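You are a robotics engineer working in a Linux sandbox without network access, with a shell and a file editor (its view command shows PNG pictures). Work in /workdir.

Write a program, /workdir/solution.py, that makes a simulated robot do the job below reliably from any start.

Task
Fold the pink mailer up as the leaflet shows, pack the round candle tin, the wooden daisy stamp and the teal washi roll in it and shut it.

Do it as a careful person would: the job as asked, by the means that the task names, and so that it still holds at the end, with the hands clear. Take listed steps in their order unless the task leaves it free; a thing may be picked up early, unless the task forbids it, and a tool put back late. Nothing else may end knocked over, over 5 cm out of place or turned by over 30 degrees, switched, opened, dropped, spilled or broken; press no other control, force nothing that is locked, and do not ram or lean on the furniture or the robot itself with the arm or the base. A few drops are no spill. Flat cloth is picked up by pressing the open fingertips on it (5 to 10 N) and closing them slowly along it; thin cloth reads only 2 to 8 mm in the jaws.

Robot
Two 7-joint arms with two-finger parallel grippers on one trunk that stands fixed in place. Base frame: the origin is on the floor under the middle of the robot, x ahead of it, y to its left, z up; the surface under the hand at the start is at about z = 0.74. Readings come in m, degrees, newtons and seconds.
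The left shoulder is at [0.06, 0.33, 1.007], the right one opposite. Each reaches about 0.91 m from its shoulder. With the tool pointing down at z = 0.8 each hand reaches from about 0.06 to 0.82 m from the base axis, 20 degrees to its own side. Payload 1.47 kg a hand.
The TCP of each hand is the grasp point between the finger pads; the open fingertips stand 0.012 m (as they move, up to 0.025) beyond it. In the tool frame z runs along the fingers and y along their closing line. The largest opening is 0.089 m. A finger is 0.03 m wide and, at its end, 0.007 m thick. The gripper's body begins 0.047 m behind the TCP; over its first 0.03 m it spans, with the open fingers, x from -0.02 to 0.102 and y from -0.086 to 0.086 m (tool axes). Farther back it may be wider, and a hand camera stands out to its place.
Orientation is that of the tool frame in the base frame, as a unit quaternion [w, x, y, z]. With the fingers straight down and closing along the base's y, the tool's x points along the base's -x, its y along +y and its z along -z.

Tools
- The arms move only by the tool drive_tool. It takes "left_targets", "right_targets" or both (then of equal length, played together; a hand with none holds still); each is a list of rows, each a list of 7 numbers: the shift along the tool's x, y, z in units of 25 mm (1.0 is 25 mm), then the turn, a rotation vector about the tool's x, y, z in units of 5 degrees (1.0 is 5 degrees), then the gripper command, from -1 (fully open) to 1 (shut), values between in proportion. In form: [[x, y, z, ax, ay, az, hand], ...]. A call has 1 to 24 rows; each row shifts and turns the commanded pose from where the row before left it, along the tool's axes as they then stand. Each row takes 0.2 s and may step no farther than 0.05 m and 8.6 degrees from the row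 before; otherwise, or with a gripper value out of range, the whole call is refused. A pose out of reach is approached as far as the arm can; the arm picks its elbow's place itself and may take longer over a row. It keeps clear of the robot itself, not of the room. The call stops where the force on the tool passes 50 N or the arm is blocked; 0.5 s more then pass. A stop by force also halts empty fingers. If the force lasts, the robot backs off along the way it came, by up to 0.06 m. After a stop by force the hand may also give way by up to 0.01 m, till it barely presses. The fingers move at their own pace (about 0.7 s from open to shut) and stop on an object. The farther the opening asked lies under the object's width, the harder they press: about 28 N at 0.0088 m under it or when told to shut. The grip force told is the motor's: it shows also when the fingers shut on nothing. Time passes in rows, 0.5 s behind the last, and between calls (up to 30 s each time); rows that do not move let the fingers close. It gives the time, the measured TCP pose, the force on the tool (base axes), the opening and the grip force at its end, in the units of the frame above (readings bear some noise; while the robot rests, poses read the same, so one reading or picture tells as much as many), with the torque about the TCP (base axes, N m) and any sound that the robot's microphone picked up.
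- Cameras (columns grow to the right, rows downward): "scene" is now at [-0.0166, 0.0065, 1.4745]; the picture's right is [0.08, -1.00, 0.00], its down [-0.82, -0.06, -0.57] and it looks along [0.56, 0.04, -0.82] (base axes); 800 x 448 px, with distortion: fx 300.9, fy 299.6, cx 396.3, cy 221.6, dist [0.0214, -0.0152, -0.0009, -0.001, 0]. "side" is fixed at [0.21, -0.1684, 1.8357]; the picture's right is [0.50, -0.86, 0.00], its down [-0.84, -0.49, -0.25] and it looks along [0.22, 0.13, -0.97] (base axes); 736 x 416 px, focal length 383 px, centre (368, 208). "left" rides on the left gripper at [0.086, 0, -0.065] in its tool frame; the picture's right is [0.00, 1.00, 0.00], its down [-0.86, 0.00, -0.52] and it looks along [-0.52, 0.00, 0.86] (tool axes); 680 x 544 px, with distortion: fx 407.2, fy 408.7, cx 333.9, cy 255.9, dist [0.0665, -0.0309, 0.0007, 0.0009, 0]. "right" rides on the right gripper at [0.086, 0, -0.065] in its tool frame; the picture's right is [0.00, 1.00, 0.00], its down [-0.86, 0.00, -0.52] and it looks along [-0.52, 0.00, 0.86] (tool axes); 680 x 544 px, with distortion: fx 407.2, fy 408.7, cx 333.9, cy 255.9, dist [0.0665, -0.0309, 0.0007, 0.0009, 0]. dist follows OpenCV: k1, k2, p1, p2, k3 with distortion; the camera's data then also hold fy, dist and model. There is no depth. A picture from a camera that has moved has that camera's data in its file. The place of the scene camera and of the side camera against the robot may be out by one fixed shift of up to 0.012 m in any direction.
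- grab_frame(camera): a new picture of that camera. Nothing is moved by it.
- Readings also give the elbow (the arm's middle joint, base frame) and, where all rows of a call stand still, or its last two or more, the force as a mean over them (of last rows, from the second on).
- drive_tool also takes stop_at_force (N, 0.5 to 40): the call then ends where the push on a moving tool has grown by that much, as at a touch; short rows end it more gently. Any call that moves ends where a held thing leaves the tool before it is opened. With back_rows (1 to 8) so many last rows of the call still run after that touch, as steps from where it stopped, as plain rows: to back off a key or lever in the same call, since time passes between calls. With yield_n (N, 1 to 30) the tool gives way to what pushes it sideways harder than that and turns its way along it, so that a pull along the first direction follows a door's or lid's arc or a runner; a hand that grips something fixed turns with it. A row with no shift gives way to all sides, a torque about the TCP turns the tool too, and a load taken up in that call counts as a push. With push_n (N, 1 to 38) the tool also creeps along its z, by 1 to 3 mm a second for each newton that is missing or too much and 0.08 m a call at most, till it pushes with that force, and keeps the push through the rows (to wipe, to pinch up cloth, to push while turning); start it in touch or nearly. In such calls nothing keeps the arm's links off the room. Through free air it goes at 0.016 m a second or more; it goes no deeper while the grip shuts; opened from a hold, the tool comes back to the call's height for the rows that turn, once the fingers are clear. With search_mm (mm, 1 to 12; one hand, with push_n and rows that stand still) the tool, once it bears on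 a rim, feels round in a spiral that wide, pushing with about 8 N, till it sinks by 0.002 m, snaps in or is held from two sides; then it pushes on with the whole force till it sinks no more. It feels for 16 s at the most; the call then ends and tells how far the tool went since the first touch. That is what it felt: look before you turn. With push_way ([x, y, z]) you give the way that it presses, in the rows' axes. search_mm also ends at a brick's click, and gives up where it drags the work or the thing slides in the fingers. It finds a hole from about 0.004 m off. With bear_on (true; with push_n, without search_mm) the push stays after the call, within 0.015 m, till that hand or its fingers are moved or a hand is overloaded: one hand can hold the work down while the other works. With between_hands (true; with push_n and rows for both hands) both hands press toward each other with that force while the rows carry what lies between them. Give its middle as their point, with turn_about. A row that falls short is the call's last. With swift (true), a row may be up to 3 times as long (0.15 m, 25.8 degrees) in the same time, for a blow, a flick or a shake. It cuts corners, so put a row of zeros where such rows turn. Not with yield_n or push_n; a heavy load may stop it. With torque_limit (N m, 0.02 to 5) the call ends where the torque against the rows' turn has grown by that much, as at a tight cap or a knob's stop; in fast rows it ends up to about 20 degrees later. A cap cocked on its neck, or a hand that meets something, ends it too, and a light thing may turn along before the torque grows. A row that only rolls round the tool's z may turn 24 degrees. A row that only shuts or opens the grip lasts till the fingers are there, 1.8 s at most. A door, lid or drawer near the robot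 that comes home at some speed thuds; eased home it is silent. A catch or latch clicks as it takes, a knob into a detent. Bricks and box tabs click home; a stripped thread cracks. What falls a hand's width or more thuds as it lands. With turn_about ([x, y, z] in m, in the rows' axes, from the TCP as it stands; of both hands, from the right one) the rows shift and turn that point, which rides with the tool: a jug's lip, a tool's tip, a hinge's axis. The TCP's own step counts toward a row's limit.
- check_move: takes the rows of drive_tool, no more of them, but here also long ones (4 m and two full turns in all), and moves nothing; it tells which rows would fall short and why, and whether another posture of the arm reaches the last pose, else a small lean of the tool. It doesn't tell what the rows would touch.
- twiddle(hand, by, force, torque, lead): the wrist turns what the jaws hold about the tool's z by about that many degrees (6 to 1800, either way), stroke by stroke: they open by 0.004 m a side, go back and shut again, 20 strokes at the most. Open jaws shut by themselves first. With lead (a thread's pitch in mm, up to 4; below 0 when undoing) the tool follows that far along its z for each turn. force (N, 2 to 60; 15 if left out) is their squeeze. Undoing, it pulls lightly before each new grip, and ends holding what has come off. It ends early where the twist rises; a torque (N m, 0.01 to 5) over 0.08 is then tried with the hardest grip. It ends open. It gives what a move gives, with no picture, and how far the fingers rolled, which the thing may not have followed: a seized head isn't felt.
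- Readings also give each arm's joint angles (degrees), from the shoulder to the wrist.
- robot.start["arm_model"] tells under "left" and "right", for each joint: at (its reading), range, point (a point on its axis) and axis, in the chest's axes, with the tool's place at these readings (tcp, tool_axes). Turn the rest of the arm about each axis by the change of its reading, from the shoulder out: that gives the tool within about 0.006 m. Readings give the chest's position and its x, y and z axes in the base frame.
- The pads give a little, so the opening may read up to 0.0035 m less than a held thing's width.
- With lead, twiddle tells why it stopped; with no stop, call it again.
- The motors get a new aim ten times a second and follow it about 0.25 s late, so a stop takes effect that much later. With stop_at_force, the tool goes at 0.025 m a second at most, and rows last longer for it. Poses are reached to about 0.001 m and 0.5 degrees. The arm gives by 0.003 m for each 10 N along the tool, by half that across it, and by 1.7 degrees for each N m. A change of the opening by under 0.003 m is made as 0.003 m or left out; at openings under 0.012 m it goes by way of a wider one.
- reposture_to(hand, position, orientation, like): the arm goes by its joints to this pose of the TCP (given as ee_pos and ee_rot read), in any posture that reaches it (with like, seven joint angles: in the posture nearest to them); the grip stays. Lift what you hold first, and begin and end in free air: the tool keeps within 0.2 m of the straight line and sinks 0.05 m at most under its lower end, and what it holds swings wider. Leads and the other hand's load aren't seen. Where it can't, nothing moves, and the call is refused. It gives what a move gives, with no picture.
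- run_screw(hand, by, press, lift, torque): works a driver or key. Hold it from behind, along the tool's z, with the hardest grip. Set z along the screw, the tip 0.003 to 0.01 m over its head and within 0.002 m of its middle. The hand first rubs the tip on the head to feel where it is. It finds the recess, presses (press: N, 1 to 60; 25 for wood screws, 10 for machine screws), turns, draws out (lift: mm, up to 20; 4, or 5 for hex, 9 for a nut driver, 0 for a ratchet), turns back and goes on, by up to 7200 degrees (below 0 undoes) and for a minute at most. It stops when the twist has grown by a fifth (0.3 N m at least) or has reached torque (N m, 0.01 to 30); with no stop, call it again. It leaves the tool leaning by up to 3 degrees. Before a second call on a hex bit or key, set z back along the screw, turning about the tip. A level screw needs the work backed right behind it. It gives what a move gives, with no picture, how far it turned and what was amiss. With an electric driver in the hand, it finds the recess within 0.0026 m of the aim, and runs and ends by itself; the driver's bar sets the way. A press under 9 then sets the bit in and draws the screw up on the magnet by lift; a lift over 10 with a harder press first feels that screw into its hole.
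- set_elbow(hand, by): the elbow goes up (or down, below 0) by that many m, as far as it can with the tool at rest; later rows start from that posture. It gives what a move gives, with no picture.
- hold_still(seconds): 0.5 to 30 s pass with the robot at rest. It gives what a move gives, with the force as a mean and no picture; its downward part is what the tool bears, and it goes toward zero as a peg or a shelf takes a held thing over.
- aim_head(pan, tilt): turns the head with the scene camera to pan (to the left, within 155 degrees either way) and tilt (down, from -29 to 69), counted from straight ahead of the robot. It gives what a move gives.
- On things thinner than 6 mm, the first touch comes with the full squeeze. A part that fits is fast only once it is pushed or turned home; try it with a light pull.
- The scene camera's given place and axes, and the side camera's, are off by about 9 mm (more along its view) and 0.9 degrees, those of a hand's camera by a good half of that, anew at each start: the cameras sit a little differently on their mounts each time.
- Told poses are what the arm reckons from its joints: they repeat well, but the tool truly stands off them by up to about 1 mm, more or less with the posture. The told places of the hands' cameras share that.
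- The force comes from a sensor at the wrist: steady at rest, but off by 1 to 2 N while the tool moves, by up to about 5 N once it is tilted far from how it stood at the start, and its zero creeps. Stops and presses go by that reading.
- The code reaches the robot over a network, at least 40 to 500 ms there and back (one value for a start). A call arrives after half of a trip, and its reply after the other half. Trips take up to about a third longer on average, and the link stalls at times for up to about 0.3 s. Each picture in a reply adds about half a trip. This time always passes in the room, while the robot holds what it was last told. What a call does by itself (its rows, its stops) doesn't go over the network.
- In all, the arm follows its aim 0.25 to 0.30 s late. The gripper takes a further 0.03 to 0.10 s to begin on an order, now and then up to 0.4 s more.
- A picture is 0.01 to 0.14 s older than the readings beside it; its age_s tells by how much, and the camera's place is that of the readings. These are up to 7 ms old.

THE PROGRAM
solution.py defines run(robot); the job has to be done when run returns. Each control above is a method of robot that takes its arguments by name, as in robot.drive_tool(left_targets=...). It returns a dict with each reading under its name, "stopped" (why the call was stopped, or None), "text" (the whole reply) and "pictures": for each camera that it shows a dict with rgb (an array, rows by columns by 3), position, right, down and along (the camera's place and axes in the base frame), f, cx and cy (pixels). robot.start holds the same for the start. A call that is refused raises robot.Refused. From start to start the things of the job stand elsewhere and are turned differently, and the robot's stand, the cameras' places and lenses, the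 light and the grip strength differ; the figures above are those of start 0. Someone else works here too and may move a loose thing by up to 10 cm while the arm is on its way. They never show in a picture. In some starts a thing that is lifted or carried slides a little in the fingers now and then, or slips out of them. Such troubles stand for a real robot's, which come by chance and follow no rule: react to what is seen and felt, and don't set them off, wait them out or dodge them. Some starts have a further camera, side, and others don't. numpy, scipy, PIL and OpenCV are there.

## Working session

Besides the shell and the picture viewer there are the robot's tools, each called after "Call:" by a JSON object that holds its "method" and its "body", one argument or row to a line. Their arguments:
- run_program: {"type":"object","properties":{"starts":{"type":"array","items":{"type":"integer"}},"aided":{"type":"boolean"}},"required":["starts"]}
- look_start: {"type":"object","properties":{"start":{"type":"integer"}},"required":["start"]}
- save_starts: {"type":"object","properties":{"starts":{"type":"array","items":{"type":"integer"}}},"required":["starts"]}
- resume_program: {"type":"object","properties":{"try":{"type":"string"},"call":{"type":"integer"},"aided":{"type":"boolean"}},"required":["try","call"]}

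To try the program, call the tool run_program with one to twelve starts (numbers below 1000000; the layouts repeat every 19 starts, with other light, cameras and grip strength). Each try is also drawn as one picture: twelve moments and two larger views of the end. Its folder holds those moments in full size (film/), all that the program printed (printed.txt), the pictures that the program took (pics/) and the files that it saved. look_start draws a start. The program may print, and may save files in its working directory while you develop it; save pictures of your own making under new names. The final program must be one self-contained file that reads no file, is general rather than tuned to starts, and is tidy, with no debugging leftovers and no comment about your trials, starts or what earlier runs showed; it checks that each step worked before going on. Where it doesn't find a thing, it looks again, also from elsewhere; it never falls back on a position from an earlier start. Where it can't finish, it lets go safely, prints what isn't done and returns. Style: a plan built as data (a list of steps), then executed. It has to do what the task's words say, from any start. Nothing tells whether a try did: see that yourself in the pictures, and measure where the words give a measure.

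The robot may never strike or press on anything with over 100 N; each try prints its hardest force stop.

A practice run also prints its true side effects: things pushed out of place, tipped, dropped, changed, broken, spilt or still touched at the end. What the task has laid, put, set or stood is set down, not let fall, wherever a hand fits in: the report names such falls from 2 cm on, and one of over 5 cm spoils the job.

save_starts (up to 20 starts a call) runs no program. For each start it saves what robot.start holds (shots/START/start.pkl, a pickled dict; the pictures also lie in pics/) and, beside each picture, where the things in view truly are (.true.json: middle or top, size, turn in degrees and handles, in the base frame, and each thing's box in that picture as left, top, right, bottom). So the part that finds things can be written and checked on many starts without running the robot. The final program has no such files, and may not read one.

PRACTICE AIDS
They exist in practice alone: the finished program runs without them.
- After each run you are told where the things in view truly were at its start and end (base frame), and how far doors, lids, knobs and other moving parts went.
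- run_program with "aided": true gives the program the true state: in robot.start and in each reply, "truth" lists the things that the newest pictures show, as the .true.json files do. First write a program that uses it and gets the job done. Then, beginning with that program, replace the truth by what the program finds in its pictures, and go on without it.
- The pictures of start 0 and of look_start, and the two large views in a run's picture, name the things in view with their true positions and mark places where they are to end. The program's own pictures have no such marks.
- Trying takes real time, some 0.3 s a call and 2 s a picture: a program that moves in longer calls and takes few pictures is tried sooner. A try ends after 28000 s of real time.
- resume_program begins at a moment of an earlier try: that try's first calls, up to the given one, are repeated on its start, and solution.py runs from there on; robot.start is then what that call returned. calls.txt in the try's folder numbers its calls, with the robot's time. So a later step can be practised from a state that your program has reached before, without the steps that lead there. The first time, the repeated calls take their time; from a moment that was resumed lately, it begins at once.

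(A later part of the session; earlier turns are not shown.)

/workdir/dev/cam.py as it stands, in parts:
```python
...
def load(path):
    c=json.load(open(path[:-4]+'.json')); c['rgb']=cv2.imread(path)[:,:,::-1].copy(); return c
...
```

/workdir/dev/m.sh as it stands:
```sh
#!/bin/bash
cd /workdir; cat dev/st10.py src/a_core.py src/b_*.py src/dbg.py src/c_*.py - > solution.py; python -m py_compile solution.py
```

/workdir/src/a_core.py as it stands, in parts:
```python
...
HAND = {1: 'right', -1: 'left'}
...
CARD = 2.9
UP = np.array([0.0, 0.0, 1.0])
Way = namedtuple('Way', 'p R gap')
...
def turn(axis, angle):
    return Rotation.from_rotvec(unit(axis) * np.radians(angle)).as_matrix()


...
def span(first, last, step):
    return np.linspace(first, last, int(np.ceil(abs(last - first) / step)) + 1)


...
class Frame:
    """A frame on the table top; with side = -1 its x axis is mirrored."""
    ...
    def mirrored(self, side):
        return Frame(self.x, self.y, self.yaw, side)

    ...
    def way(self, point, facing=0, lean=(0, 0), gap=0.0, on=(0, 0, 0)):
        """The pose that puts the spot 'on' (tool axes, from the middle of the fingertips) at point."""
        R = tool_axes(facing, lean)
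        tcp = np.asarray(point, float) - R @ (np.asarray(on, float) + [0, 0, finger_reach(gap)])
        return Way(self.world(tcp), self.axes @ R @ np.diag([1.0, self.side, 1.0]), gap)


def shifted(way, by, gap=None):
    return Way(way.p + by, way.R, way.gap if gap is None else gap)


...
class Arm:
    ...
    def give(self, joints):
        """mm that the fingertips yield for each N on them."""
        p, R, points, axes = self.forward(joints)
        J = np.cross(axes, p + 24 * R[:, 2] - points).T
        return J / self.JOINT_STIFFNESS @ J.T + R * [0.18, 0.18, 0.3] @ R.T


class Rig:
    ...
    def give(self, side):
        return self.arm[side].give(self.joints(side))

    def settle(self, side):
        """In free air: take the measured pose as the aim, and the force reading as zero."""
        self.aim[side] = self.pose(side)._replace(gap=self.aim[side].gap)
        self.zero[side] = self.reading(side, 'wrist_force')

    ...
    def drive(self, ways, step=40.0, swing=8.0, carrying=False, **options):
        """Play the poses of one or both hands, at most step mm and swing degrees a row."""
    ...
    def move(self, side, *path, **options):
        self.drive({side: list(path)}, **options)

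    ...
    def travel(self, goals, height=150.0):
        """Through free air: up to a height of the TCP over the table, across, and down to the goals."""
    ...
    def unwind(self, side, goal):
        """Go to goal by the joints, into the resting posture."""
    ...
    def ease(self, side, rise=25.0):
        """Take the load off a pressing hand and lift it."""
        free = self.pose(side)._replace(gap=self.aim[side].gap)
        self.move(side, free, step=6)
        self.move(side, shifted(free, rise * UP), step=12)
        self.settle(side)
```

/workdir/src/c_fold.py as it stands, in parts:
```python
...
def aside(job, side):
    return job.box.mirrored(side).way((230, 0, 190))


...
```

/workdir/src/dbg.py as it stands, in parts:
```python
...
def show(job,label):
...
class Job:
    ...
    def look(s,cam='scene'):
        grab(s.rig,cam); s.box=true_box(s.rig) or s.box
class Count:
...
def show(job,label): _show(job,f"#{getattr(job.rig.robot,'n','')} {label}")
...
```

View /workdir/v/all_a.png

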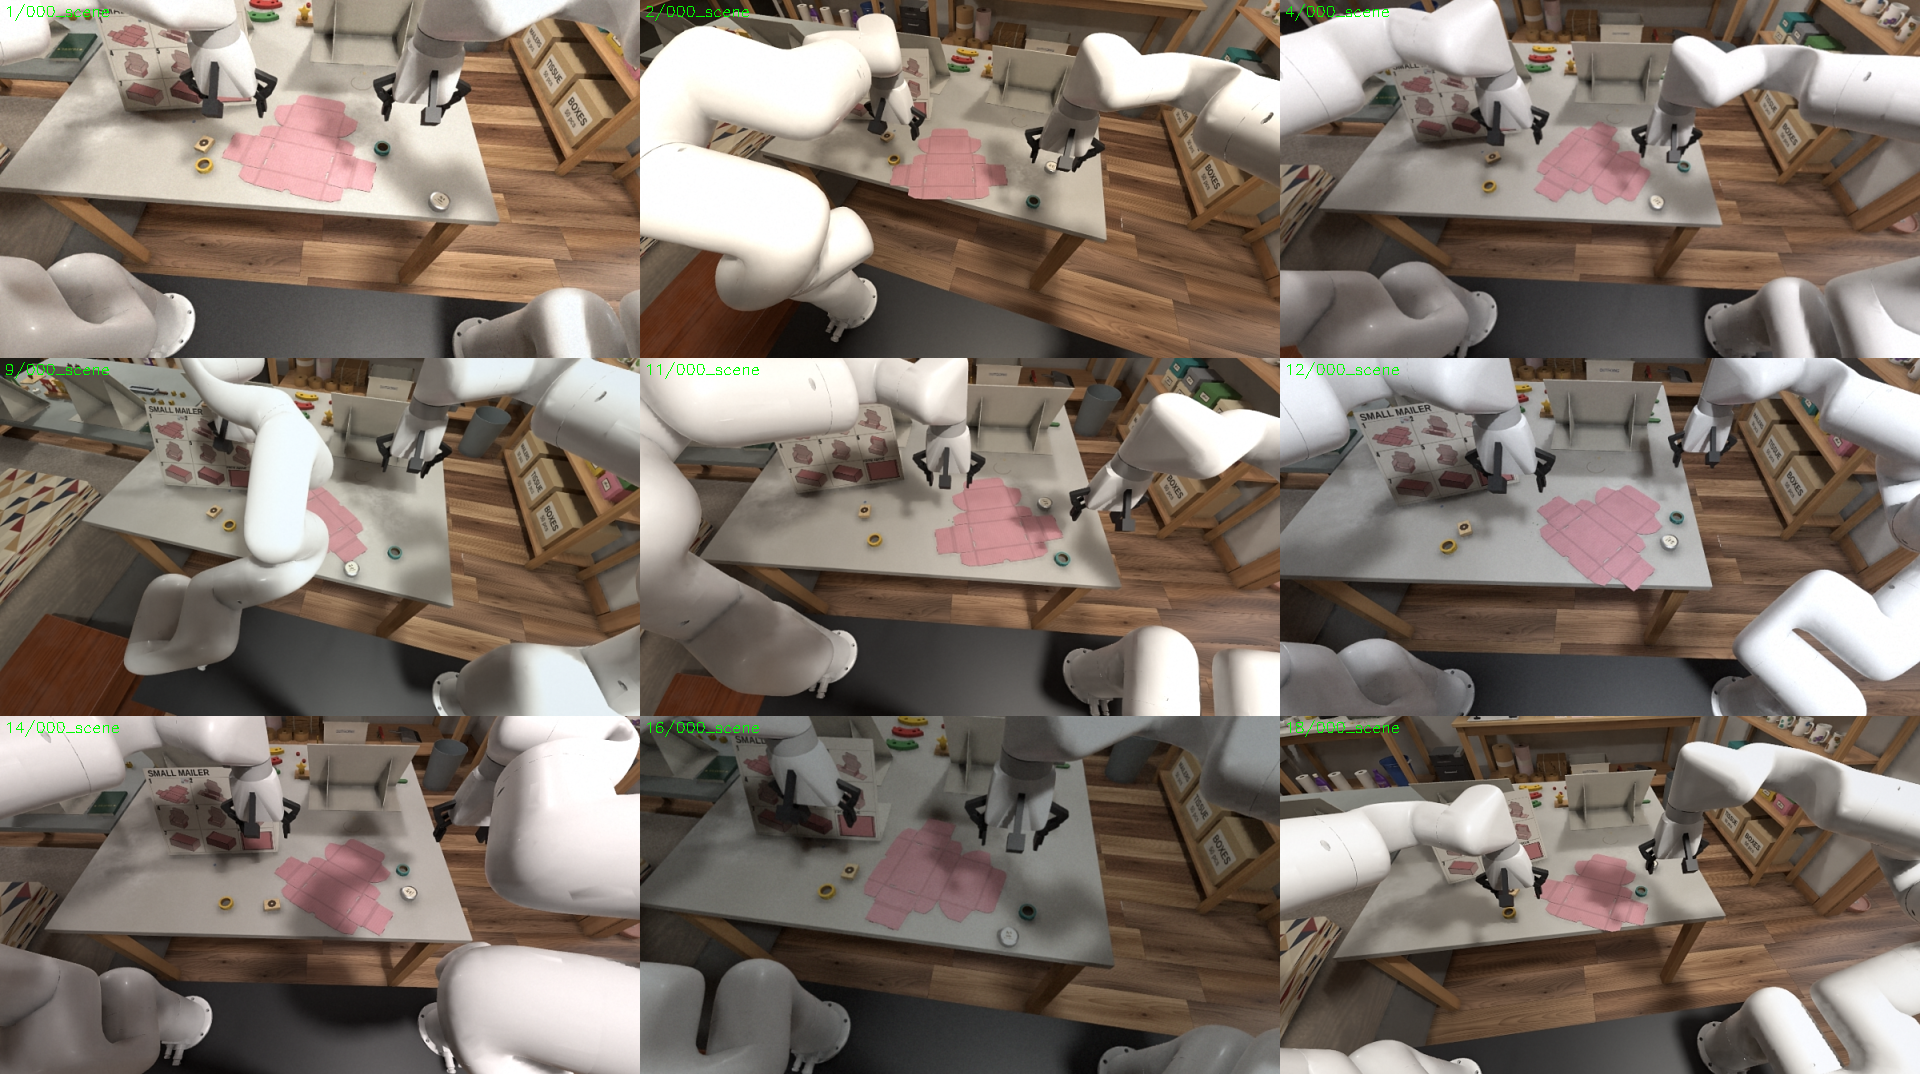

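```bash
cd /workdir; grep -l -i -E "drag|slide" runs/0[0-3]*/solution.py | head; for r in 004 005 006 007; do echo "== $r"; sed -n '/^def run/,$p' runs/${r}_start10/solution.py | head -14 | cut -c1-170; head -8 runs/${r}_start10/printed.txt | cut -c1-170; done
```

```text
runs/020_start10/solution.py
runs/021_start10/solution.py
runs/022_start10/solution.py
runs/023_start10/solution.py
runs/024_start10/solution.py
runs/025_start10/solution.py
runs/026_start10/solution.py
runs/027_start10/solution.py
runs/028_start10/solution.py
runs/029_start10/solution.py
== 004
def run(robot):
    b=Bot(robot); W=b.W
    RL=O(-90,-25,10); RR=O(0,0,0)
    b.go(left=[W((-50,25,60),RL)],right=[W((60,-122,60),RR)])
    b.go(left=[W((-50,25,13),RL)],right=[W((60,-124,6),RR)])
    b.go(right=[W((60,-124,-3),RR)],step=0.002,stop_at_force=2); b.show('table')
    z=b.tip('right')[2]
    r=b.go(left=[W((-50,25,0),RL)],step=0.002,stop_at_force=3); b.show('hold')
    p,R=b.pose('left')
    r=b.go(left=[(p,R,0)]*5,push_n=10,bear_on=True,push_way=list(R.T@[0,0,-1.])); b.show('hold'); print(r['text'])
    b.go(right=[W((60,-124,z+0.5),RR)]); b.grab('right')
    r=b.go(right=[W((60,-114,z+0.5),RR)],step=0.001,stop_at_force=3); b.show('edge'); print(r['text'])
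    t=b.tip('right'); L=57.5
    for a in (3,6,10,15,20,30,40,50,60,70,80,90):
table |  | ([0, 0, 1], -90.0, 0) | L [-49.8  25.3  36.8] [ 0.8  0.9 -0.8] R [  60.6 -124.     0.6] [-0.  -0.2  0. ]
hold |  | ([0, 0, 1], -90.0, 0) | L [-49.2  24.7   7. ] [1.2 0.5 0.8] R [  60.6 -124.     0.6] [-0.2 -0.4  0.1]
hold |  | ([-1, 0, 1], -90.0, 0) | L [-49.5  25.3   5.5] [-0.5 -3.3 10.3] R [  60.6 -124.2    0.8] [-0.1 -0.4  0.1]
time: 19.6
left_ee_pos: [0.5133, 0.0457, 0.7673]
left_ee_rot: [-0.083, 0.001, 0.973, -0.214]
left_wrist_force: [-3.3, 0.5, 10.3]
left_mean force: [-2.72, 0.24, 8.85]
== 005
def run(robot):
    b=Bot(robot); W=b.W
    print(list(robot.start))
    RL=O(180,-25,10); RR=O(0,0,0)
    b.repo('left',W((-100,0,250),O(180)))
    b.repo('right',W((150,0,250),O(0)))
    b.go(left=[W((-50,25,60),RL)],right=[W((60,-122,60),RR)]); b.q()
    b.go(left=[W((-50,25,13),RL)],right=[W((60,-124,6),RR)]); b.q()
    r=b.go(left=[W((-50,25,0),RL)],step=0.002,stop_at_force=3); b.show('hold')
    p,R=b.pose('left')
    r=b.go(left=[(p,R,0)]*5,push_n=12,bear_on=True,push_way=list(R.T@[0,0,-1.])); b.show('hold')
    z=0.8
    b.go(right=[W((60,-124,z),RR)]); b.grab('right')
    r=b.go(right=[W((60,-114,z),RR)],step=0.0005,stop_at_force=3); b.show('edge')
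['stopped', 'text', 'time', 'left_ee_pos', 'left_ee_rot', 'left_wrist_force', 'left_wrist_torque', 'left_finger_gap', 'left_finger_force', 'left_joint angles', 'left_elbo
repo left [ 30.   2.  -0. 106.   0.  71. 120.] [38.3, 2.2, -8.6, 106.5, 0.3, 71.2, 119.8] None
repo right [ 26.  -4.  -4. 114.  -0.  70. 112.] [31.8, -4.3, -10.0, 113.8, -1.0, 70.4, 112.1] None
   q [26.9, 24.1, -4.0, 112.8, 38.9, 49.8, 85.9] [38.9, 0.2, 1.4, 143.2, 0.4, 36.6, 129.9]
   q [26.1, 29.5, -2.6, 112.7, 41.9, 45.0, 81.8] [38.9, 8.8, 1.5, 144.6, -0.7, 26.7, 131.4]
hold |  | ([0, 0, 1], -90.0, 0) | L [-49.4  25.    9.3] [0.7 1.  0.7] R [  59.9 -123.6    6.3] [-0.  -0.1  0. ]
hold |  | ([0, 1, 1], -90.0, 0) | L [-49.2  25.4   8.9] [-1.7 -3.6 12.8] R [  59.8 -123.8    6.4] [-0.  -0.1  0. ]
edge |  | ([0, 1, 1], -90.0, 0) | L [-49.2  25.5   8.9] [-1.7 -3.4 12.6] R [  59.9 -120.     1.7] [ 0.5 -0.6  2.4]
== 006
def run(robot):
    b=Bot(robot); W=b.W
    RL=O(180,-25,10)
    b.repo('left',W((-100,0,250),O(180)))
    b.repo('right',W((150,0,250),O(0)))
    RR=O(0,0,-12); g=60; off=(0,g/2,0)
    b.go(left=[W((-50,25,60),RL)],right=[W((60,-122,60),RR,g,off)]); b.q()
    b.go(left=[W((-50,25,15),RL)],right=[W((60,-119,6),RR,g,off)]); b.q()
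    b.hold('left',12); b.show('hold')
    b.go(right=[b.by('right',(0,0,-10))],step=0.001,stop_at_force=1.5); print('table',b.ctip('right',off),b.mtip('right',off),b.force('right'))
    b.go(right=[b.by('right',(0,10,0.2))],step=0.0005,stop_at_force=3); print('edge',b.ctip('right',off),b.mtip('right',off),b.force('right'))
    t=b.ctip('right',off); L=57.5
    b.go(right=[b.by('right',(0,0.8,0))]); print('edge',b.ctip('right',off),b.mtip('right',off),b.force('right'))
    for a in (2,4,6,10,15,20,30,40,50,60,70,80,90):
repo left [ 30.   2.  -0. 106.   0.  71. 120.] [38.3, 2.2, -8.6, 106.5, 0.3, 71.2, 119.8] None
repo right [ 26.  -4.  -4. 114.  -0.  70. 112.] [31.2, -4.4, -9.6, 114.0, -0.7, 70.1, 111.8] None
   q [27.1, 23.9, -4.1, 113.0, 38.9, 49.5, 86.0] [35.9, -0.8, 3.8, 146.9, -17.7, 25.9, 145.2]
   q [26.4, 29.2, -2.7, 113.1, 42.0, 44.9, 82.0] [31.0, 9.2, 6.4, 146.5, -29.5, 17.0, 155.0]
hold |  | ([0, 0, 1], -90.0, 0) | L [-49.5  24.2   9. ] [-0.8 -1.5  6.6] R [ 60.1 -90.8  12.1] [-0.1 -0.2 -0.1]
table [  60.         -119.            0.77890384] [  59.69448419 -120.01939529    0.8804731 ] [-0.1 -0.3  1. ]
edge [  60.         -119.            0.77890384] [  59.72806667 -119.85670158    0.8158739 ] [-0.  -1.4  0.6]
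edge [  60.         -118.2           0.77890384] [  59.72806667 -119.75670158    0.7158739 ] [-0.2 -2.6  0.6]
== 007
def run(robot):
    b=Bot(robot); W=b.W
    RL=O(180,-25,10)
    b.repo('left',W((-100,0,250),O(180)))
    b.repo('right',W((150,0,250),O(0)))
    b.go(left=[W((-50,25,60),RL)],right=[W((60,-122,60),O(0))])
    b.go(left=[W((-50,25,15),RL)])
    b.hold('left',12); b.show('hold'); b.grab('right')
    for lean,dz,pre in ((-8,0.6,0.8),(-8,0.6,1.5),(-15,0.5,1.5)):
        RR=O(0,0,lean); g=60; off=(0,g/2,0)
        b.go(right=[W((60,-119,30),RR,g,off),W((60,-119,5),RR,g,off)])
        b.go(right=[b.by('right',(0,0,-10))],step=0.001,stop_at_force=1.5); print('table',b.ctip('right',off),b.mtip('right',off),b.force('right'))
        b.go(right=[b.by('right',(0,0,dz))]); print('hover',b.ctip('right',off),b.mtip('right',off),b.force('right'))
        b.go(right=[b.by('right',(0,10,0))],step=0.0005,stop_at_force=3); print('edge',b.ctip('right',off),b.mtip('right',off),b.force('right'))
repo left [ 30.   2.  -0. 106.   0.  71. 120.] [38.3, 2.4, -8.6, 106.4, 0.3, 71.3, 119.8] None
repo right [ 26.  -4.  -4. 114.  -0.  70. 112.] [30.2, -4.3, -8.4, 113.9, -1.0, 70.2, 112.2] None
hold |  | ([0, 1, 1], -90.0, 0) | L [-49.8  25.4   8.6] [-1.7 -2.5 11.2] R [  59.7 -122.6   61.1] [-0.  -0.2  0. ]
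table [  60.         -119.           -0.31151848] [  60.14042521 -121.03997207   -0.0582498 ] [-0.  -2.8  0.8]
hover [  60.         -119.            0.28848152] [  59.90809648 -119.73577993    0.72748389] [0.1 0.1 0.4]
edge [  60.         -117.60779566    0.28848152] [  60.00809648 -117.73577993    0.52748389] [-0.  -0.3  0.2]
edge [  60.         -116.80779566    0.28848152] [  60.00809648 -116.93577993    0.72748389] [-0.1 -0.3  0. ]
a2 [ 0.3 -0.1  0.2] | F=0 | ([0, 1, 1], -90.0, 0) | L [-49.8  25.5   8.6] [-1.9 -3.2 12.8] R [ 59.7 -86.4   6.1] [-0.3 -0.1 -0.3]
```

```bash
cd /workdir; dev/m.sh <<'E'
@guarded
def run(robot):
    job=Job(Count(robot,0)); rig=job.rig
    for s in HAND: rig.unwind(s,aside(job,s))
    frame=job.box
    for gap,f,spot in ((84,4,(0,20)),(84,10,(0,20)),(84,4,(0,68))):
        job.look(); frame=job.box; job.seen={}
        w=frame.way((*spot,CARD),0,(0,0),gap)
        rig.travel({1:shifted(w,20*UP)}); rig.move(1,shifted(w,4*UP),step=8); rig.settle(1)
        d=-rig.give(1)@(f*UP)
        rig.move(1,shifted(w,d),step=3); show(job,'on')
        w2=shifted(w,d+[25,0,0]); rig.move(1,w2,step=6); show(job,'moved')
        rig.move(1,*(Way(w2.p,turn(UP,a)@w2.R,gap) for a in span(0,-12,3))); show(job,'turned')
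        rig.move(1,*(Way(w2.p,turn(UP,a)@w2.R,gap) for a in span(-12,0,3)),shifted(w,d),step=6); show(job,'back')
        rig.ease(1); rig.travel({1:aside(job,1)})
    job.look(); frame=job.box; job.seen={}
    ws={s:frame.mirrored(s).way((110,0,CARD),0,(0,0),0) for s in HAND}
    rig.travel({s:shifted(w,20*UP) for s,w in ws.items()})
    d={s:-rig.give(s)@(5*UP) for s in HAND}
    rig.drive({s:[shifted(w,4*UP),shifted(w,d[s])] for s,w in ws.items()},step=4); show(job,'two')
    def at(x,a): return {s:shifted(Frame(frame.x+x,frame.y,frame.yaw+a,s).way((110,0,CARD)),d[s]) for s in HAND}
    for seq in ([(x,0) for x in span(0,30,6)],[(30,a) for a in span(0,-14,2)],[(30,a) for a in span(-14,0,2)]):
        rig.drive({s:[at(*p)[s] for p in seq] for s in HAND}); show(job,seq[-1])
E
```

```text
(no output)
```

Call:
{"method": "run_program", "body": {
  "starts": [10],
  "aided": true
}}

```text
start 10: the program ran to its end; ended at 77 s after 39 calls; force stops 0; side effects: wj mailer is still touched; wj mailer right side is still touched; wj mailer left side is still touched; picture: runs/068_start10/film.png
truly, at the start (base frame, m): pink mailer middle [0.484, -0.014, 0.741], turned -90.0 degrees; round candle tin middle [0.559, -0.463, 0.751], turned 125.0 degrees; pink mailer inside top [0.488, -0.014, 0.743], turned -90.0 degrees; wooden daisy stamp middle [0.558, 0.318, 0.749], turned 98.0 degrees; washi roll middle [0.74, -0.199, 0.748], turned 161.0 degrees; pink mailer left outer wall middle [0.483, 0.114, 0.741], turned to -0.0 degrees (shut 90.0, open 0.0); pink mailer left wall top middle [0.483, 0.146, 0.741], turned to 0.0 degrees (shut 90.0, open 0.0); pink mailer left front ear middle [0.399, 0.106, 0.741], turned to -0.0 degrees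 (shut 90.0, open 0.0); pink mailer left inner wall middle [0.483, 0.178, 0.741], turned to 0.0 degrees (shut 90.0, open 0.0); pink mailer right inner wall middle [0.485, -0.205, 0.741], turned to 0.0 degrees (shut 90.0, open 0.0); washi roll middle [0.47, 0.26, 0.748], turned 0.0 degrees; pink mailer left back ear middle [0.567, 0.106, 0.741], turned to 0.0 degrees (shut 90.0, open 0.0); pink mailer right wall top middle [0.484, -0.174, 0.741], turned to 0.0 degrees (shut 90.0, open 0.0); pink mailer right front ear middle [0.4, -0.134, 0.741], turned to -0.0 degrees (shut 90.0, open 0.0); pink mailer front wall middle [0.399, -0.014, 0.741], turned to 0.0 degrees (shut 90.0, open 0.0); pink mailer right outer wall middle [0.484, -0.141, 0.741], turned to -0.0 degrees (shut 90.0, open 0.0)
truly, at the end (base frame, m): pink mailer middle [0.518, -0.016, 0.741], turned -90.0 degrees; round candle tin middle [0.559, -0.463, 0.751], turned 125.0 degrees; pink mailer inside top [0.522, -0.016, 0.743], turned -90.0 degrees; wooden daisy stamp middle [0.558, 0.318, 0.749], turned 98.0 degrees; washi roll middle [0.74, -0.199, 0.748], turned 161.0 degrees; pink mailer left outer wall middle [0.517, 0.112, 0.741], turned to -0.0 degrees (shut 90.0, open 0.0); pink mailer right outer wall middle [0.518, -0.143, 0.741], turned to -0.0 degrees (shut 90.0, open 0.0); pink mailer left wall top middle [0.517, 0.144, 0.742], turned to 0.1 degrees (shut 90.0, open 0.0); pink mailer right wall top middle [0.519, -0.176, 0.742], turned to 0.1 degrees (shut 90.0, open 0.0); pink mailer left inner wall middle [0.517, 0.176, 0.742], turned to -0.0 degrees (shut 90.0, open 0.0); pink mailer right inner wall middle [0.519, -0.208, 0.742], turned to 0.0 degrees (shut 90.0, open 0.0); pink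 mailer right back ear middle [0.603, -0.135, 0.742], turned to 0.0 degrees (shut 90.0, open 0.0); pink mailer left back ear middle [0.602, 0.104, 0.742], turned to 0.0 degrees (shut 90.0, open 0.0); pink mailer left front ear middle [0.433, 0.104, 0.742], turned to 0.0 degrees (shut 90.0, open 0.0); pink mailer right front ear middle [0.434, -0.136, 0.742], turned to 0.0 degrees (shut 90.0, open 0.0); pink mailer back wall middle [0.604, -0.016, 0.741], turned to 0.0 degrees (shut 90.0, open 0.0)
truly, parts that move: pink mailer left outer wall turns from 90 (shut) to 0 (open) degrees: -0 at the start, -0 to -0 on the way, -0 at the end; pink mailer left wall top turns from 90 (shut) to 0 (open) degrees: 0 at the start, 0 to 0.1 on the way, 0.1 at the end; pink mailer left front ear turns from 90 (shut) to 0 (open) degrees: -0 at the start, -0 to -0 on the way, 0 at the end; pink mailer left inner wall turns from 90 (shut) to 0 (open) degrees: 0 at the start, 0 to 0 on the way, -0 at the end; pink mailer right inner wall turns from 90 (shut) to 0 (open) degrees: 0 at the start, 0 to 0 on the way, 0 at the end; pink mailer left back ear turns from 90 (shut) to 0 (open) degrees: 0 at the start, 0 to 0 on the way, 0 at the end; pink mailer right wall top turns from 90 (shut) to 0 (open) degrees: 0 at the start, 0 to 0.1 on the way, 0.1 at the end; pink mailer right front ear turns from 90 (shut) to 0 (open) degrees: -0 at the start, -0 to -0 on the way, 0 at the end
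#6 on |  | ([0, 0, 1], 0.0, 0) R[1, 19, 2][1, -1, 4]
#7 moved |  | ([0, 15, 1], 0.0, 0) R[0, 43, 2][-1, -1, 3]
#8 turned |  | ([0, 16, 1], 0.0, 0) R[1, 44, 2][0, 0, 4]
#9 back |  | ([1, 1, 2], 1.0, 0) R[1, 20, 2][0, 2, 3]
#16 on |  | ([0, 0, 1], 0.0, 0) R[1, 19, 2][2, -1, 10]
#17 moved |  | ([-2, 18, 2], 0.0, 0) R[-1, 42, 2][0, -4, 10]
   >> stopped in row 5 (right hand): the held thing left the tool; the commanded pose is now the measured onetime: 39.4
#19 turned |  | ([-2, 19, 1], 0.0, 0) R[1, 45, 2][1, 0, 10]
#20 back |  | ([-1, 4, 1], 0.0, 0) R[1, 23, 2][1, 3, 8]
#27 on |  | ([0, -1, 1], 0.0, 0) R[1, 67, 2][1, 0, 4]
#28 moved |  | ([-1, 17, 1], 0.0, 0) R[0, 91, 2][0, -2, 5]
#29 turned |  | ([-2, 18, 1], 0.0, 0) R[2, 93, 2][0, 0, 4]
#30 back |  | ([2, 3, 1], 0.0, 0) R[0, 69, 2][1, 2, 4]
#36 two |  | ([0, 0, 1], 0.0, 0) L[-111, -1, 3][-2, -1, 5] R[111, -2, 2][0, -3, 6]
#37 (np.float64(30.0), 0) |  | ([1, 26, 1], 0.0, 0) L[-110, 28, 3][0, -4, 8] R[111, 28, 2][0, -3, 7]
#38 (30, np.float64(-14.0)) |  | ([0, 27, 1], -11.0, 0) L[-108, 55, 3][-1, -4, 8] R[108, 5, 2][1, 1, 5]
#39 (30, np.float64(0.0)) |  | ([0, 28, 1], -1.0, 0) L[-111, 32, 3][0, 2, 5] R[111, 28, 3][1, -4, 7]
```

```bash
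cd /workdir; python - <<'E'
import pickle,numpy as np
for n in range(19):
    s=pickle.load(open(f'shots/{n}/start.pkl','rb'))
    P=s['pictures']['scene']
    print(n,*[(np.round(np.array(s[h+'_ee_pos'])*1000).astype(int).tolist(),np.round(s[h+'_joint angles']).astype(int).tolist()) for h in ('left','right')],s['head pan, tilt'],round(P['f']),P['rgb'].shape[:2],round(s['pictures']['left']['f']),'side' in s['pictures'], np.round(s['chest position'],3).tolist()[2])
print({k:v for k,v in P.items() if k!='rgb'})
print(s['pictures']['left'].keys(), s['left_ee_rot'], s['right_ee_rot'])
E
```

```text
0 ([446, 125, 978], [40, -7, -12, 122, -2, 64, -151]) ([546, -318, 1032], [102, -28, -85, 103, -29, 81, -157]) [4.4, 55.5] 301 (448, 800) 407 True 1.007
1 ([419, 196, 1031], [39, -19, -16, 125, -5, 74, -155]) ([438, -148, 1023], [83, -19, -51, 119, -15, 74, -141]) [4.1, 55.5] 382 (448, 800) 407 True 1.007
2 ([455, 332, 1024], [-56, -25, 47, 123, 19, 75, 163]) ([454, -90, 1036], [26, -3, 5, 109, 0, 74, -149]) [16.3, 50.1] 315 (448, 800) 407 True 1.007
3 ([435, 158, 1006], [40, -13, -14, 124, -3, 69, -153]) ([414, -208, 1082], [81, -33, -46, 117, -23, 88, -139]) [3.3, 48.9] 308 (448, 800) 407 True 1.007
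4 ([411, 213, 1060], [38, -22, -16, 123, -6, 79, -156]) ([439, -148, 993], [83, -18, -52, 123, -15, 68, -142]) [2.9, 52.5] 311 (448, 800) 407 True 1.007
5 ([441, 266, 1000], [56, -24, -41, 128, -16, 70, -156]) ([481, -104, 1041], [24, 0, 4, 105, 0, 75, -152]) [13.6, 51.1] 307 (448, 800) 407 True 1.007
6 ([470, 255, 1014], [86, -31, -62, 120, -28, 77, -146]) ([421, -193, 1080], [81, -30, -46, 116, -21, 86, -139]) [9.5, 56.5] 313 (448, 800) 407 True 1.007
7 ([446, 278, 977], [77, -34, -59, 130, -30, 72, -147]) ([434, -161, 1074], [85, -23, -50, 113, -18, 83, -140]) [6.0, 55.7] 335 (448, 800) 407 True 1.007
8 ([449, 207, 1064], [67, -20, -42, 115, -13, 80, -151]) ([437, -152, 1029], [83, -20, -50, 119, -16, 75, -141]) [11.3, 56.9] 344 (448, 800) 407 True 1.007
9 ([496, 355, 1043], [70, 66, -119, 108, 57, 107, 131]) ([513, -82, 1060], [8, 8, 23, 93, -3, 80, -149]) [14.3, 56.1] 297 (448, 800) 407 True 1.007
10 ([444, 129, 1019], [51, -9, -22, 117, -4, 71, -150]) ([412, -269, 1023], [84, -49, -53, 128, -37, 88, -135]) [-2.4, 50.9] 307 (448, 800) 407 True 1.007
11 ([460, 53, 1007], [27, 2, 8, 108, 0, 70, -145]) ([392, -314, 980], [70, -50, -52, 138, -38, 81, -142]) [3.7, 56.2] 307 (448, 800) 407 True 1.007
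12 ([430, 170, 1061], [40, -15, -14, 117, -4, 78, -153]) ([612, -260, 988], [-50, 46, 84, 90, -46, 86, -144]) [0.9, 53.2] 348 (448, 800) 407 True 1.007
13 ([447, 119, 1018], [41, -7, -12, 116, -2, 71, -150]) ([292, -657, 1046], [-29, -17, -23, 120, -6, 76, 131]) [-9.0, 51.7] 317 (448, 800) 407 True 1.007
14 ([444, 128, 1055], [62, -11, -32, 112, -6, 77, -148]) ([426, -323, 1072], [-64, -38, 47, 120, 26, 88, 155]) [0.7, 56.2] 312 (448, 800) 407 True 1.007
15 ([399, 234, 1072], [36, -26, -16, 123, -7, 82, -157]) ([379, -99, 1062], [50, -17, -12, 118, -4, 78, -141]) [17.6, 51.2] 313 (448, 800) 407 True 1.007
16 ([410, 341, 1054], [67, -44, -48, 124, -31, 89, -151]) ([390, -26, 1064], [47, -6, -4, 107, 0, 79, -137]) [9.1, 55.6] 374 (448, 800) 407 True 1.007
17 ([446, 127, 1046], [53, -9, -23, 113, -4, 76, -149]) ([428, -174, 1029], [82, -25, -50, 122, -20, 76, -140]) [-8.2, 54.8] 326 (448, 800) 407 True 1.007
18 ([437, 151, 992], [40, -11, -13, 124, -3, 66, -152]) ([439, -243, 1043], [93, -45, -58, 120, -36, 89, -134]) [-7.2, 49.3] 303 (448, 800) 407 True 1.007
{'position': array([-0.0089, -0.0118,  1.4843]), 'right': array([-0.1261, -0.992 ,  0.    ]), 'down': array([-0.7517,  0.0956, -0.6525]), 'along': array([ 0.6473, -0.0823, -0.7578]), 'f': 302.8, 'cx': 396.3, 'cy': 221.6, 'fy': 301.5, 'dist': array([ 0.0214, -0.0152, -0.0009, -0.001 ,  0.    ]), 'model': 'radial', 'age_s': 0.032}
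dict_keys(['position', 'right', 'down', 'along', 'f', 'cx', 'cy', 'fy', 'dist', 'model', 'age_s', 'rgb']) [0.001, 0.0, 1.0, -0.001] [-0.002, 0.002, 1.0, 0.0]
```

```bash
cd /workdir; ls; ls src dev; wc -l src/*; cat src/a_core.py
```

```text
__pycache__
dev
pics
runs
shots
solution.py
src
start0
v
dev:
cam.py
clr.py
fitc.py
k1.py
kin.py
lib0.py
lib1.py
m.sh
mk.sh
mont.py
ov.py
r1.py
r2.py
r3.py
st1.py
st10.py

src:
a_core.py
b_model.py
c_fold.py
c_lid.py
dbg.py
  299 src/a_core.py
   59 src/b_model.py
  219 src/c_fold.py
  103 src/c_lid.py
   78 src/dbg.py
  758 total
import re
from collections import namedtuple

import cv2
import numpy as np
from scipy.spatial.transform import Rotation

# Lengths are in mm, angles in degrees, forces in N.
HAND = {1: 'right', -1: 'left'}
TABLE = 740.0
CARD = 2.9
UP = np.array([0.0, 0.0, 1.0])

Way = namedtuple('Way', 'p R gap')


class Trouble(Exception):
    """A step did not go as it should."""


# ---------------------------------------------------------------- geometry

def cos(angle):
    return np.cos(np.radians(angle))


def sin(angle):
    return np.sin(np.radians(angle))


def wrap(angle):
    return (angle + 180.0) % 360.0 - 180.0


def unit(v):
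    return np.asarray(v, float) / np.linalg.norm(v)


def turn(axis, angle):
    return Rotation.from_rotvec(unit(axis) * np.radians(angle)).as_matrix()


def turn_between(Ra, Rb):
    """Rotation vector from Ra to Rb, in the axes of Ra."""
    return np.degrees(Rotation.from_matrix(Ra.T @ Rb).as_rotvec())


def span(first, last, step):
    return np.linspace(first, last, int(np.ceil(abs(last - first) / step)) + 1)


def tool_axes(facing, lean=(0, 0)):
    """Fingers down, hand camera toward the bearing 'facing', wrist leaning toward +x and +y."""
    R = turn(UP, facing) @ np.diag([1.0, -1.0, -1.0])
    tilt = np.hypot(*lean)
    return turn([-lean[1], lean[0], 0], tilt) @ R if tilt > 1e-9 else R


def facing_and_lean(R):
    back = -R[:, 2]
    level = np.hypot(back[0], back[1])
    lean = back[:2] / max(level, 1e-9) * np.degrees(np.arctan2(level, back[2]))
    upright = tool_axes(0, lean).T @ R
    return -np.degrees(np.arctan2(upright[1, 0], upright[0, 0])), lean


def finger_reach(gap):
    """How far the fingertips stand beyond the TCP."""
    return np.interp(gap, [0, 10, 22, 44, 67, 89], [24.4, 25.1, 25.3, 23.9, 19.5, 12.7])


def tip_extent(R, direction, gap=0.0):
    """How far the outline of the fingertips reaches from their middle in a direction."""
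    return 15.0 * abs(R[:, 0] @ direction) + (6.5 + gap / 2) * abs(R[:, 1] @ direction)


class Frame:
    """A frame on the table top; with side = -1 its x axis is mirrored."""

    def __init__(self, x, y, yaw, side=1):
        self.x, self.y, self.yaw, self.side = x, y, yaw, side
        self.origin = np.array([x, y, TABLE])
        self.axes = turn(UP, yaw) @ np.diag([side, 1.0, 1.0])

    def mirrored(self, side):
        return Frame(self.x, self.y, self.yaw, side)

    def world(self, point):
        return self.origin + np.asarray(point, float) @ self.axes.T

    def local(self, point):
        return (np.asarray(point, float) - self.origin) @ self.axes

    def way(self, point, facing=0, lean=(0, 0), gap=0.0, on=(0, 0, 0)):
        """The pose that puts the spot 'on' (tool axes, from the middle of the fingertips) at point."""
        R = tool_axes(facing, lean)
        tcp = np.asarray(point, float) - R @ (np.asarray(on, float) + [0, 0, finger_reach(gap)])
        return Way(self.world(tcp), self.axes @ R @ np.diag([1.0, self.side, 1.0]), gap)


def shifted(way, by, gap=None):
    return Way(way.p + by, way.R, way.gap if gap is None else gap)


def tip_of(way):
    return way.p + way.R[:, 2] * finger_reach(way.gap)


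# ---------------------------------------------------------------- arms

class Arm:
    """Kinematics and give of one arm."""
    REST = np.array([30.0, 15, 0, 100, 0, 70, 20])
    JOINT_STIFFNESS = np.array([450.0, 1200, 2000, 720, 700, 1500, 1e5]) * 1000

    def __init__(self, start, hand):
        model = start['arm_model'][hand]
        chest, axes = np.array(start['chest position']), np.array(start['chest axes'])
        self.at = np.array(model['at'])
        self.low, self.high = np.array(model['range']).T
        self.points = (np.array(model['point']) @ axes + chest) * 1000
        self.axes = np.array([unit(a) for a in np.array(model['axis']) @ axes])
        self.tcp = (np.array(model['tcp']) @ axes + chest) * 1000
        u, _, v = np.linalg.svd((np.array(model['tool_axes']) @ axes).T)
        self.R = u @ v

    def forward(self, joints):
        turns = Rotation.from_rotvec(self.axes * np.radians(joints - self.at)[:, None]).as_matrix()
        R, t = np.eye(3), np.zeros(3)
        points, axes = np.empty((7, 3)), np.empty((7, 3))
        for i in range(7):
            points[i], axes[i] = R @ self.points[i] + t, R @ self.axes[i]
            R = R @ turns[i]
            t = points[i] - R @ self.points[i]
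        return R @ self.tcp + t, R @ self.R, points, axes

    def solve(self, way, roll):
        """Joint angles for a pose, near the resting posture with the wrist rolled so, and the miss."""
        rest = np.r_[self.REST[:6], roll]
        joints = rest.copy()
        for i in range(50):
            p, R, points, axes = self.forward(joints)
            miss = np.r_[way.p - p, 300 * np.radians(R @ turn_between(R, way.R))]
            J = np.vstack([np.cross(axes, p - points).T, 300 * axes.T])
            inverse = J.T @ np.linalg.inv(J @ J.T + 100 * np.eye(6))
            step = inverse @ miss
            if i < 40:
                pull = 0.3 * np.radians(rest - joints) * [1, 1, 1, 0.3, 0.5, 0.3, 0.1]
                step += pull - inverse @ (J @ pull)
            step *= min(1.0, 0.35 / max(np.abs(step).max(), 1e-9))
            joints = np.clip(joints + np.degrees(step), self.low + 1, self.high - 1)
        return joints, np.linalg.norm(miss)

    def give(self, joints):
        """mm that the fingertips yield for each N on them."""
        p, R, points, axes = self.forward(joints)
        J = np.cross(axes, p + 24 * R[:, 2] - points).T
        return J / self.JOINT_STIFFNESS @ J.T + R * [0.18, 0.18, 0.3] @ R.T


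class Rig:
    """The robot, driven by poses; hands are named by their side, 1 right and -1 left."""

    def __init__(self, robot):
        self.robot, self.last = robot, robot.start
        self.arm = {side: Arm(robot.start, hand) for side, hand in HAND.items()}
        self.aim = {side: self.pose(side) for side in HAND}
        self.zero = {side: np.zeros(3) for side in HAND}
        self.heard = ''

    def reading(self, side, name):
        return np.array(self.last[HAND[side] + '_' + name])

    def pose(self, side):
        w, x, y, z = self.reading(side, 'ee_rot')
        R = Rotation.from_quat([x, y, z, w]).as_matrix()
        return Way(self.reading(side, 'ee_pos') * 1000, R, self.opening(side))

    def opening(self, side):
        return float(self.reading(side, 'finger_gap')) * 1000

    def joints(self, side):
        return self.reading(side, 'joint angles')

    def force(self, side):
        return self.reading(side, 'wrist_force') - self.zero[side]

    def give(self, side):
        return self.arm[side].give(self.joints(side))

    def settle(self, side):
        """In free air: take the measured pose as the aim, and the force reading as zero."""
        self.aim[side] = self.pose(side)._replace(gap=self.aim[side].gap)
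        self.zero[side] = self.reading(side, 'wrist_force')

    def rows_for(self, ways, step, swing):
        """Rows of drive_tool from the aims through the poses, and for each row the pose that it makes for."""
        rows, bound_for, aim = {side: [] for side in ways}, [], dict(self.aim)
        for k in range(max(len(path) for path in ways.values())):
            legs = {side: (aim[side], path[min(k, len(path) - 1)]) for side, path in ways.items()}
            count = max(max(np.linalg.norm(b.p - a.p) / step, np.linalg.norm(turn_between(a.R, b.R)) / swing)
                        for a, b in legs.values())
            count = max(1, int(np.ceil(count - 1e-6)))
            bound_for += [k] * count
            for side, (a, b) in legs.items():
                spin, R = turn_between(a.R, b.R) / count, a.R
                grip = np.clip(1 - 2 * b.gap / 88.7, -1, 1)
                for _ in range(count):
                    rows[side].append([float(v) for v in (*(R.T @ (b.p - a.p) / count / 25), *(spin / 5), grip)])
                    R = R @ Rotation.from_rotvec(np.radians(spin)).as_matrix()
                aim[side] = b
        return rows, bound_for

    def drive(self, ways, step=40.0, swing=8.0, carrying=False, **options):
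        """Play the poses of one or both hands, at most step mm and swing degrees a row."""
        rows, bound_for = self.rows_for(ways, step, swing)
        for first in range(0, len(bound_for), 24):
            targets = {HAND[side] + '_targets': r[first:first + 24] for side, r in rows.items()}
            self.last = self.robot.drive_tool(**targets, **options)
            self.heard += self.last['text']
            why = self.last['stopped'] or ('out of reach' if 'out of reach' in self.last['text'] else None)
            if why:
                for side in ways:
                    self.aim[side] = self.pose(side)._replace(gap=self.aim[side].gap)
                row = re.search(r'row (\d+)', why)
                if carrying or 'left the tool' not in why:
                    raise Trouble('a move fell short: ' + why)
                k = bound_for[min(first + int(row[1]), len(bound_for)) - 1] if row else bound_for[first]
                return self.drive({side: path[min(k, len(path) - 1):] for side, path in ways.items()}, step, swing)
        for side, path in ways.items():
            self.aim[side] = path[-1]

    def move(self, side, *path, **options):
        self.drive({side: list(path)}, **options)

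    def nudge(self, side, by, gap=None, **options):
        self.move(side, shifted(self.aim[side], np.asarray(by, float), gap), **options)

    def glide(self, side, goal, parts=4):
        """Poses on the way to goal that roll the wrist the way that keeps it inside its range."""
        ends = []
        for way in (self.aim[side], goal):
            facing, lean = facing_and_lean(way.R)
            ends.append(np.r_[way.p, side * (wrap(side * facing - 30) + 30), lean])
        between = [ends[0] + (ends[1] - ends[0]) * t for t in np.linspace(0, 1, parts + 1)[1:]]
        return [Way(v[:3], tool_axes(v[3], v[4:]), goal.gap) for v in between]

    def travel(self, goals, height=150.0):
        """Through free air: up to a height of the TCP over the table, across, and down to the goals."""
        paths = {}
        for side, goal in goals.items():
            self.settle(side)
            start = self.aim[side]
            self.aim[side] = shifted(start, UP * max(0.0, TABLE + height - start.p[2]))
            over = shifted(goal, UP * max(0.0, TABLE + height - goal.p[2]))
            paths[side] = [self.aim[side], *self.glide(side, over), goal]
            self.aim[side] = start
        self.drive(paths)
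        for side in goals:
            self.settle(side)

    def unwind(self, side, goal):
        """Go to goal by the joints, into the resting posture."""
        facing, _ = facing_and_lean(goal.R)
        joints, _ = self.arm[side].solve(goal, 20 - (wrap(side * facing - 30) + 30))
        x, y, z, w = Rotation.from_matrix(goal.R).as_quat()
        self.last = self.robot.reposture_to(hand=HAND[side], position=(goal.p / 1000).tolist(),
                                            orientation=[float(w), float(x), float(y), float(z)],
                                            like=joints.tolist())
        self.settle(side)

    def press(self, side, spot, force):
        """From just above, bear on a spot so that the fingers feel this force."""
        self.move(side, shifted(spot, 5 * UP), step=10)
        self.settle(side)
        self.move(side, shifted(spot, -self.give(side) @ force * 0.9), step=4)
        self.nudge(side, -self.give(side) @ (force - self.force(side)), step=3)
        if abs(self.force(side)[2] - force[2]) > 0.4 * force[2]:
            raise Trouble('the holding hand does not bear as it should')

    def insist(self, side, way, first, most):
        """Press down to a pose against a load of first to most N, making up for the give of the arm."""
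        give = self.give(side) @ UP
        self.move(side, shifted(way, -first * give), step=5)
        for _ in range(2):
            more = min((self.pose(side).p - way.p)[2] / give[2], most - self.force(side)[2])
            if more < 2.5:
                return
            self.nudge(side, -more * give, step=3)

    def dwell(self, seconds):
        self.last = self.robot.hold_still(seconds=seconds)

    def ease(self, side, rise=25.0):
        """Take the load off a pressing hand and lift it."""
        free = self.pose(side)._replace(gap=self.aim[side].gap)
        self.move(side, free, step=6)
        self.move(side, shifted(free, rise * UP), step=12)
        self.settle(side)
```

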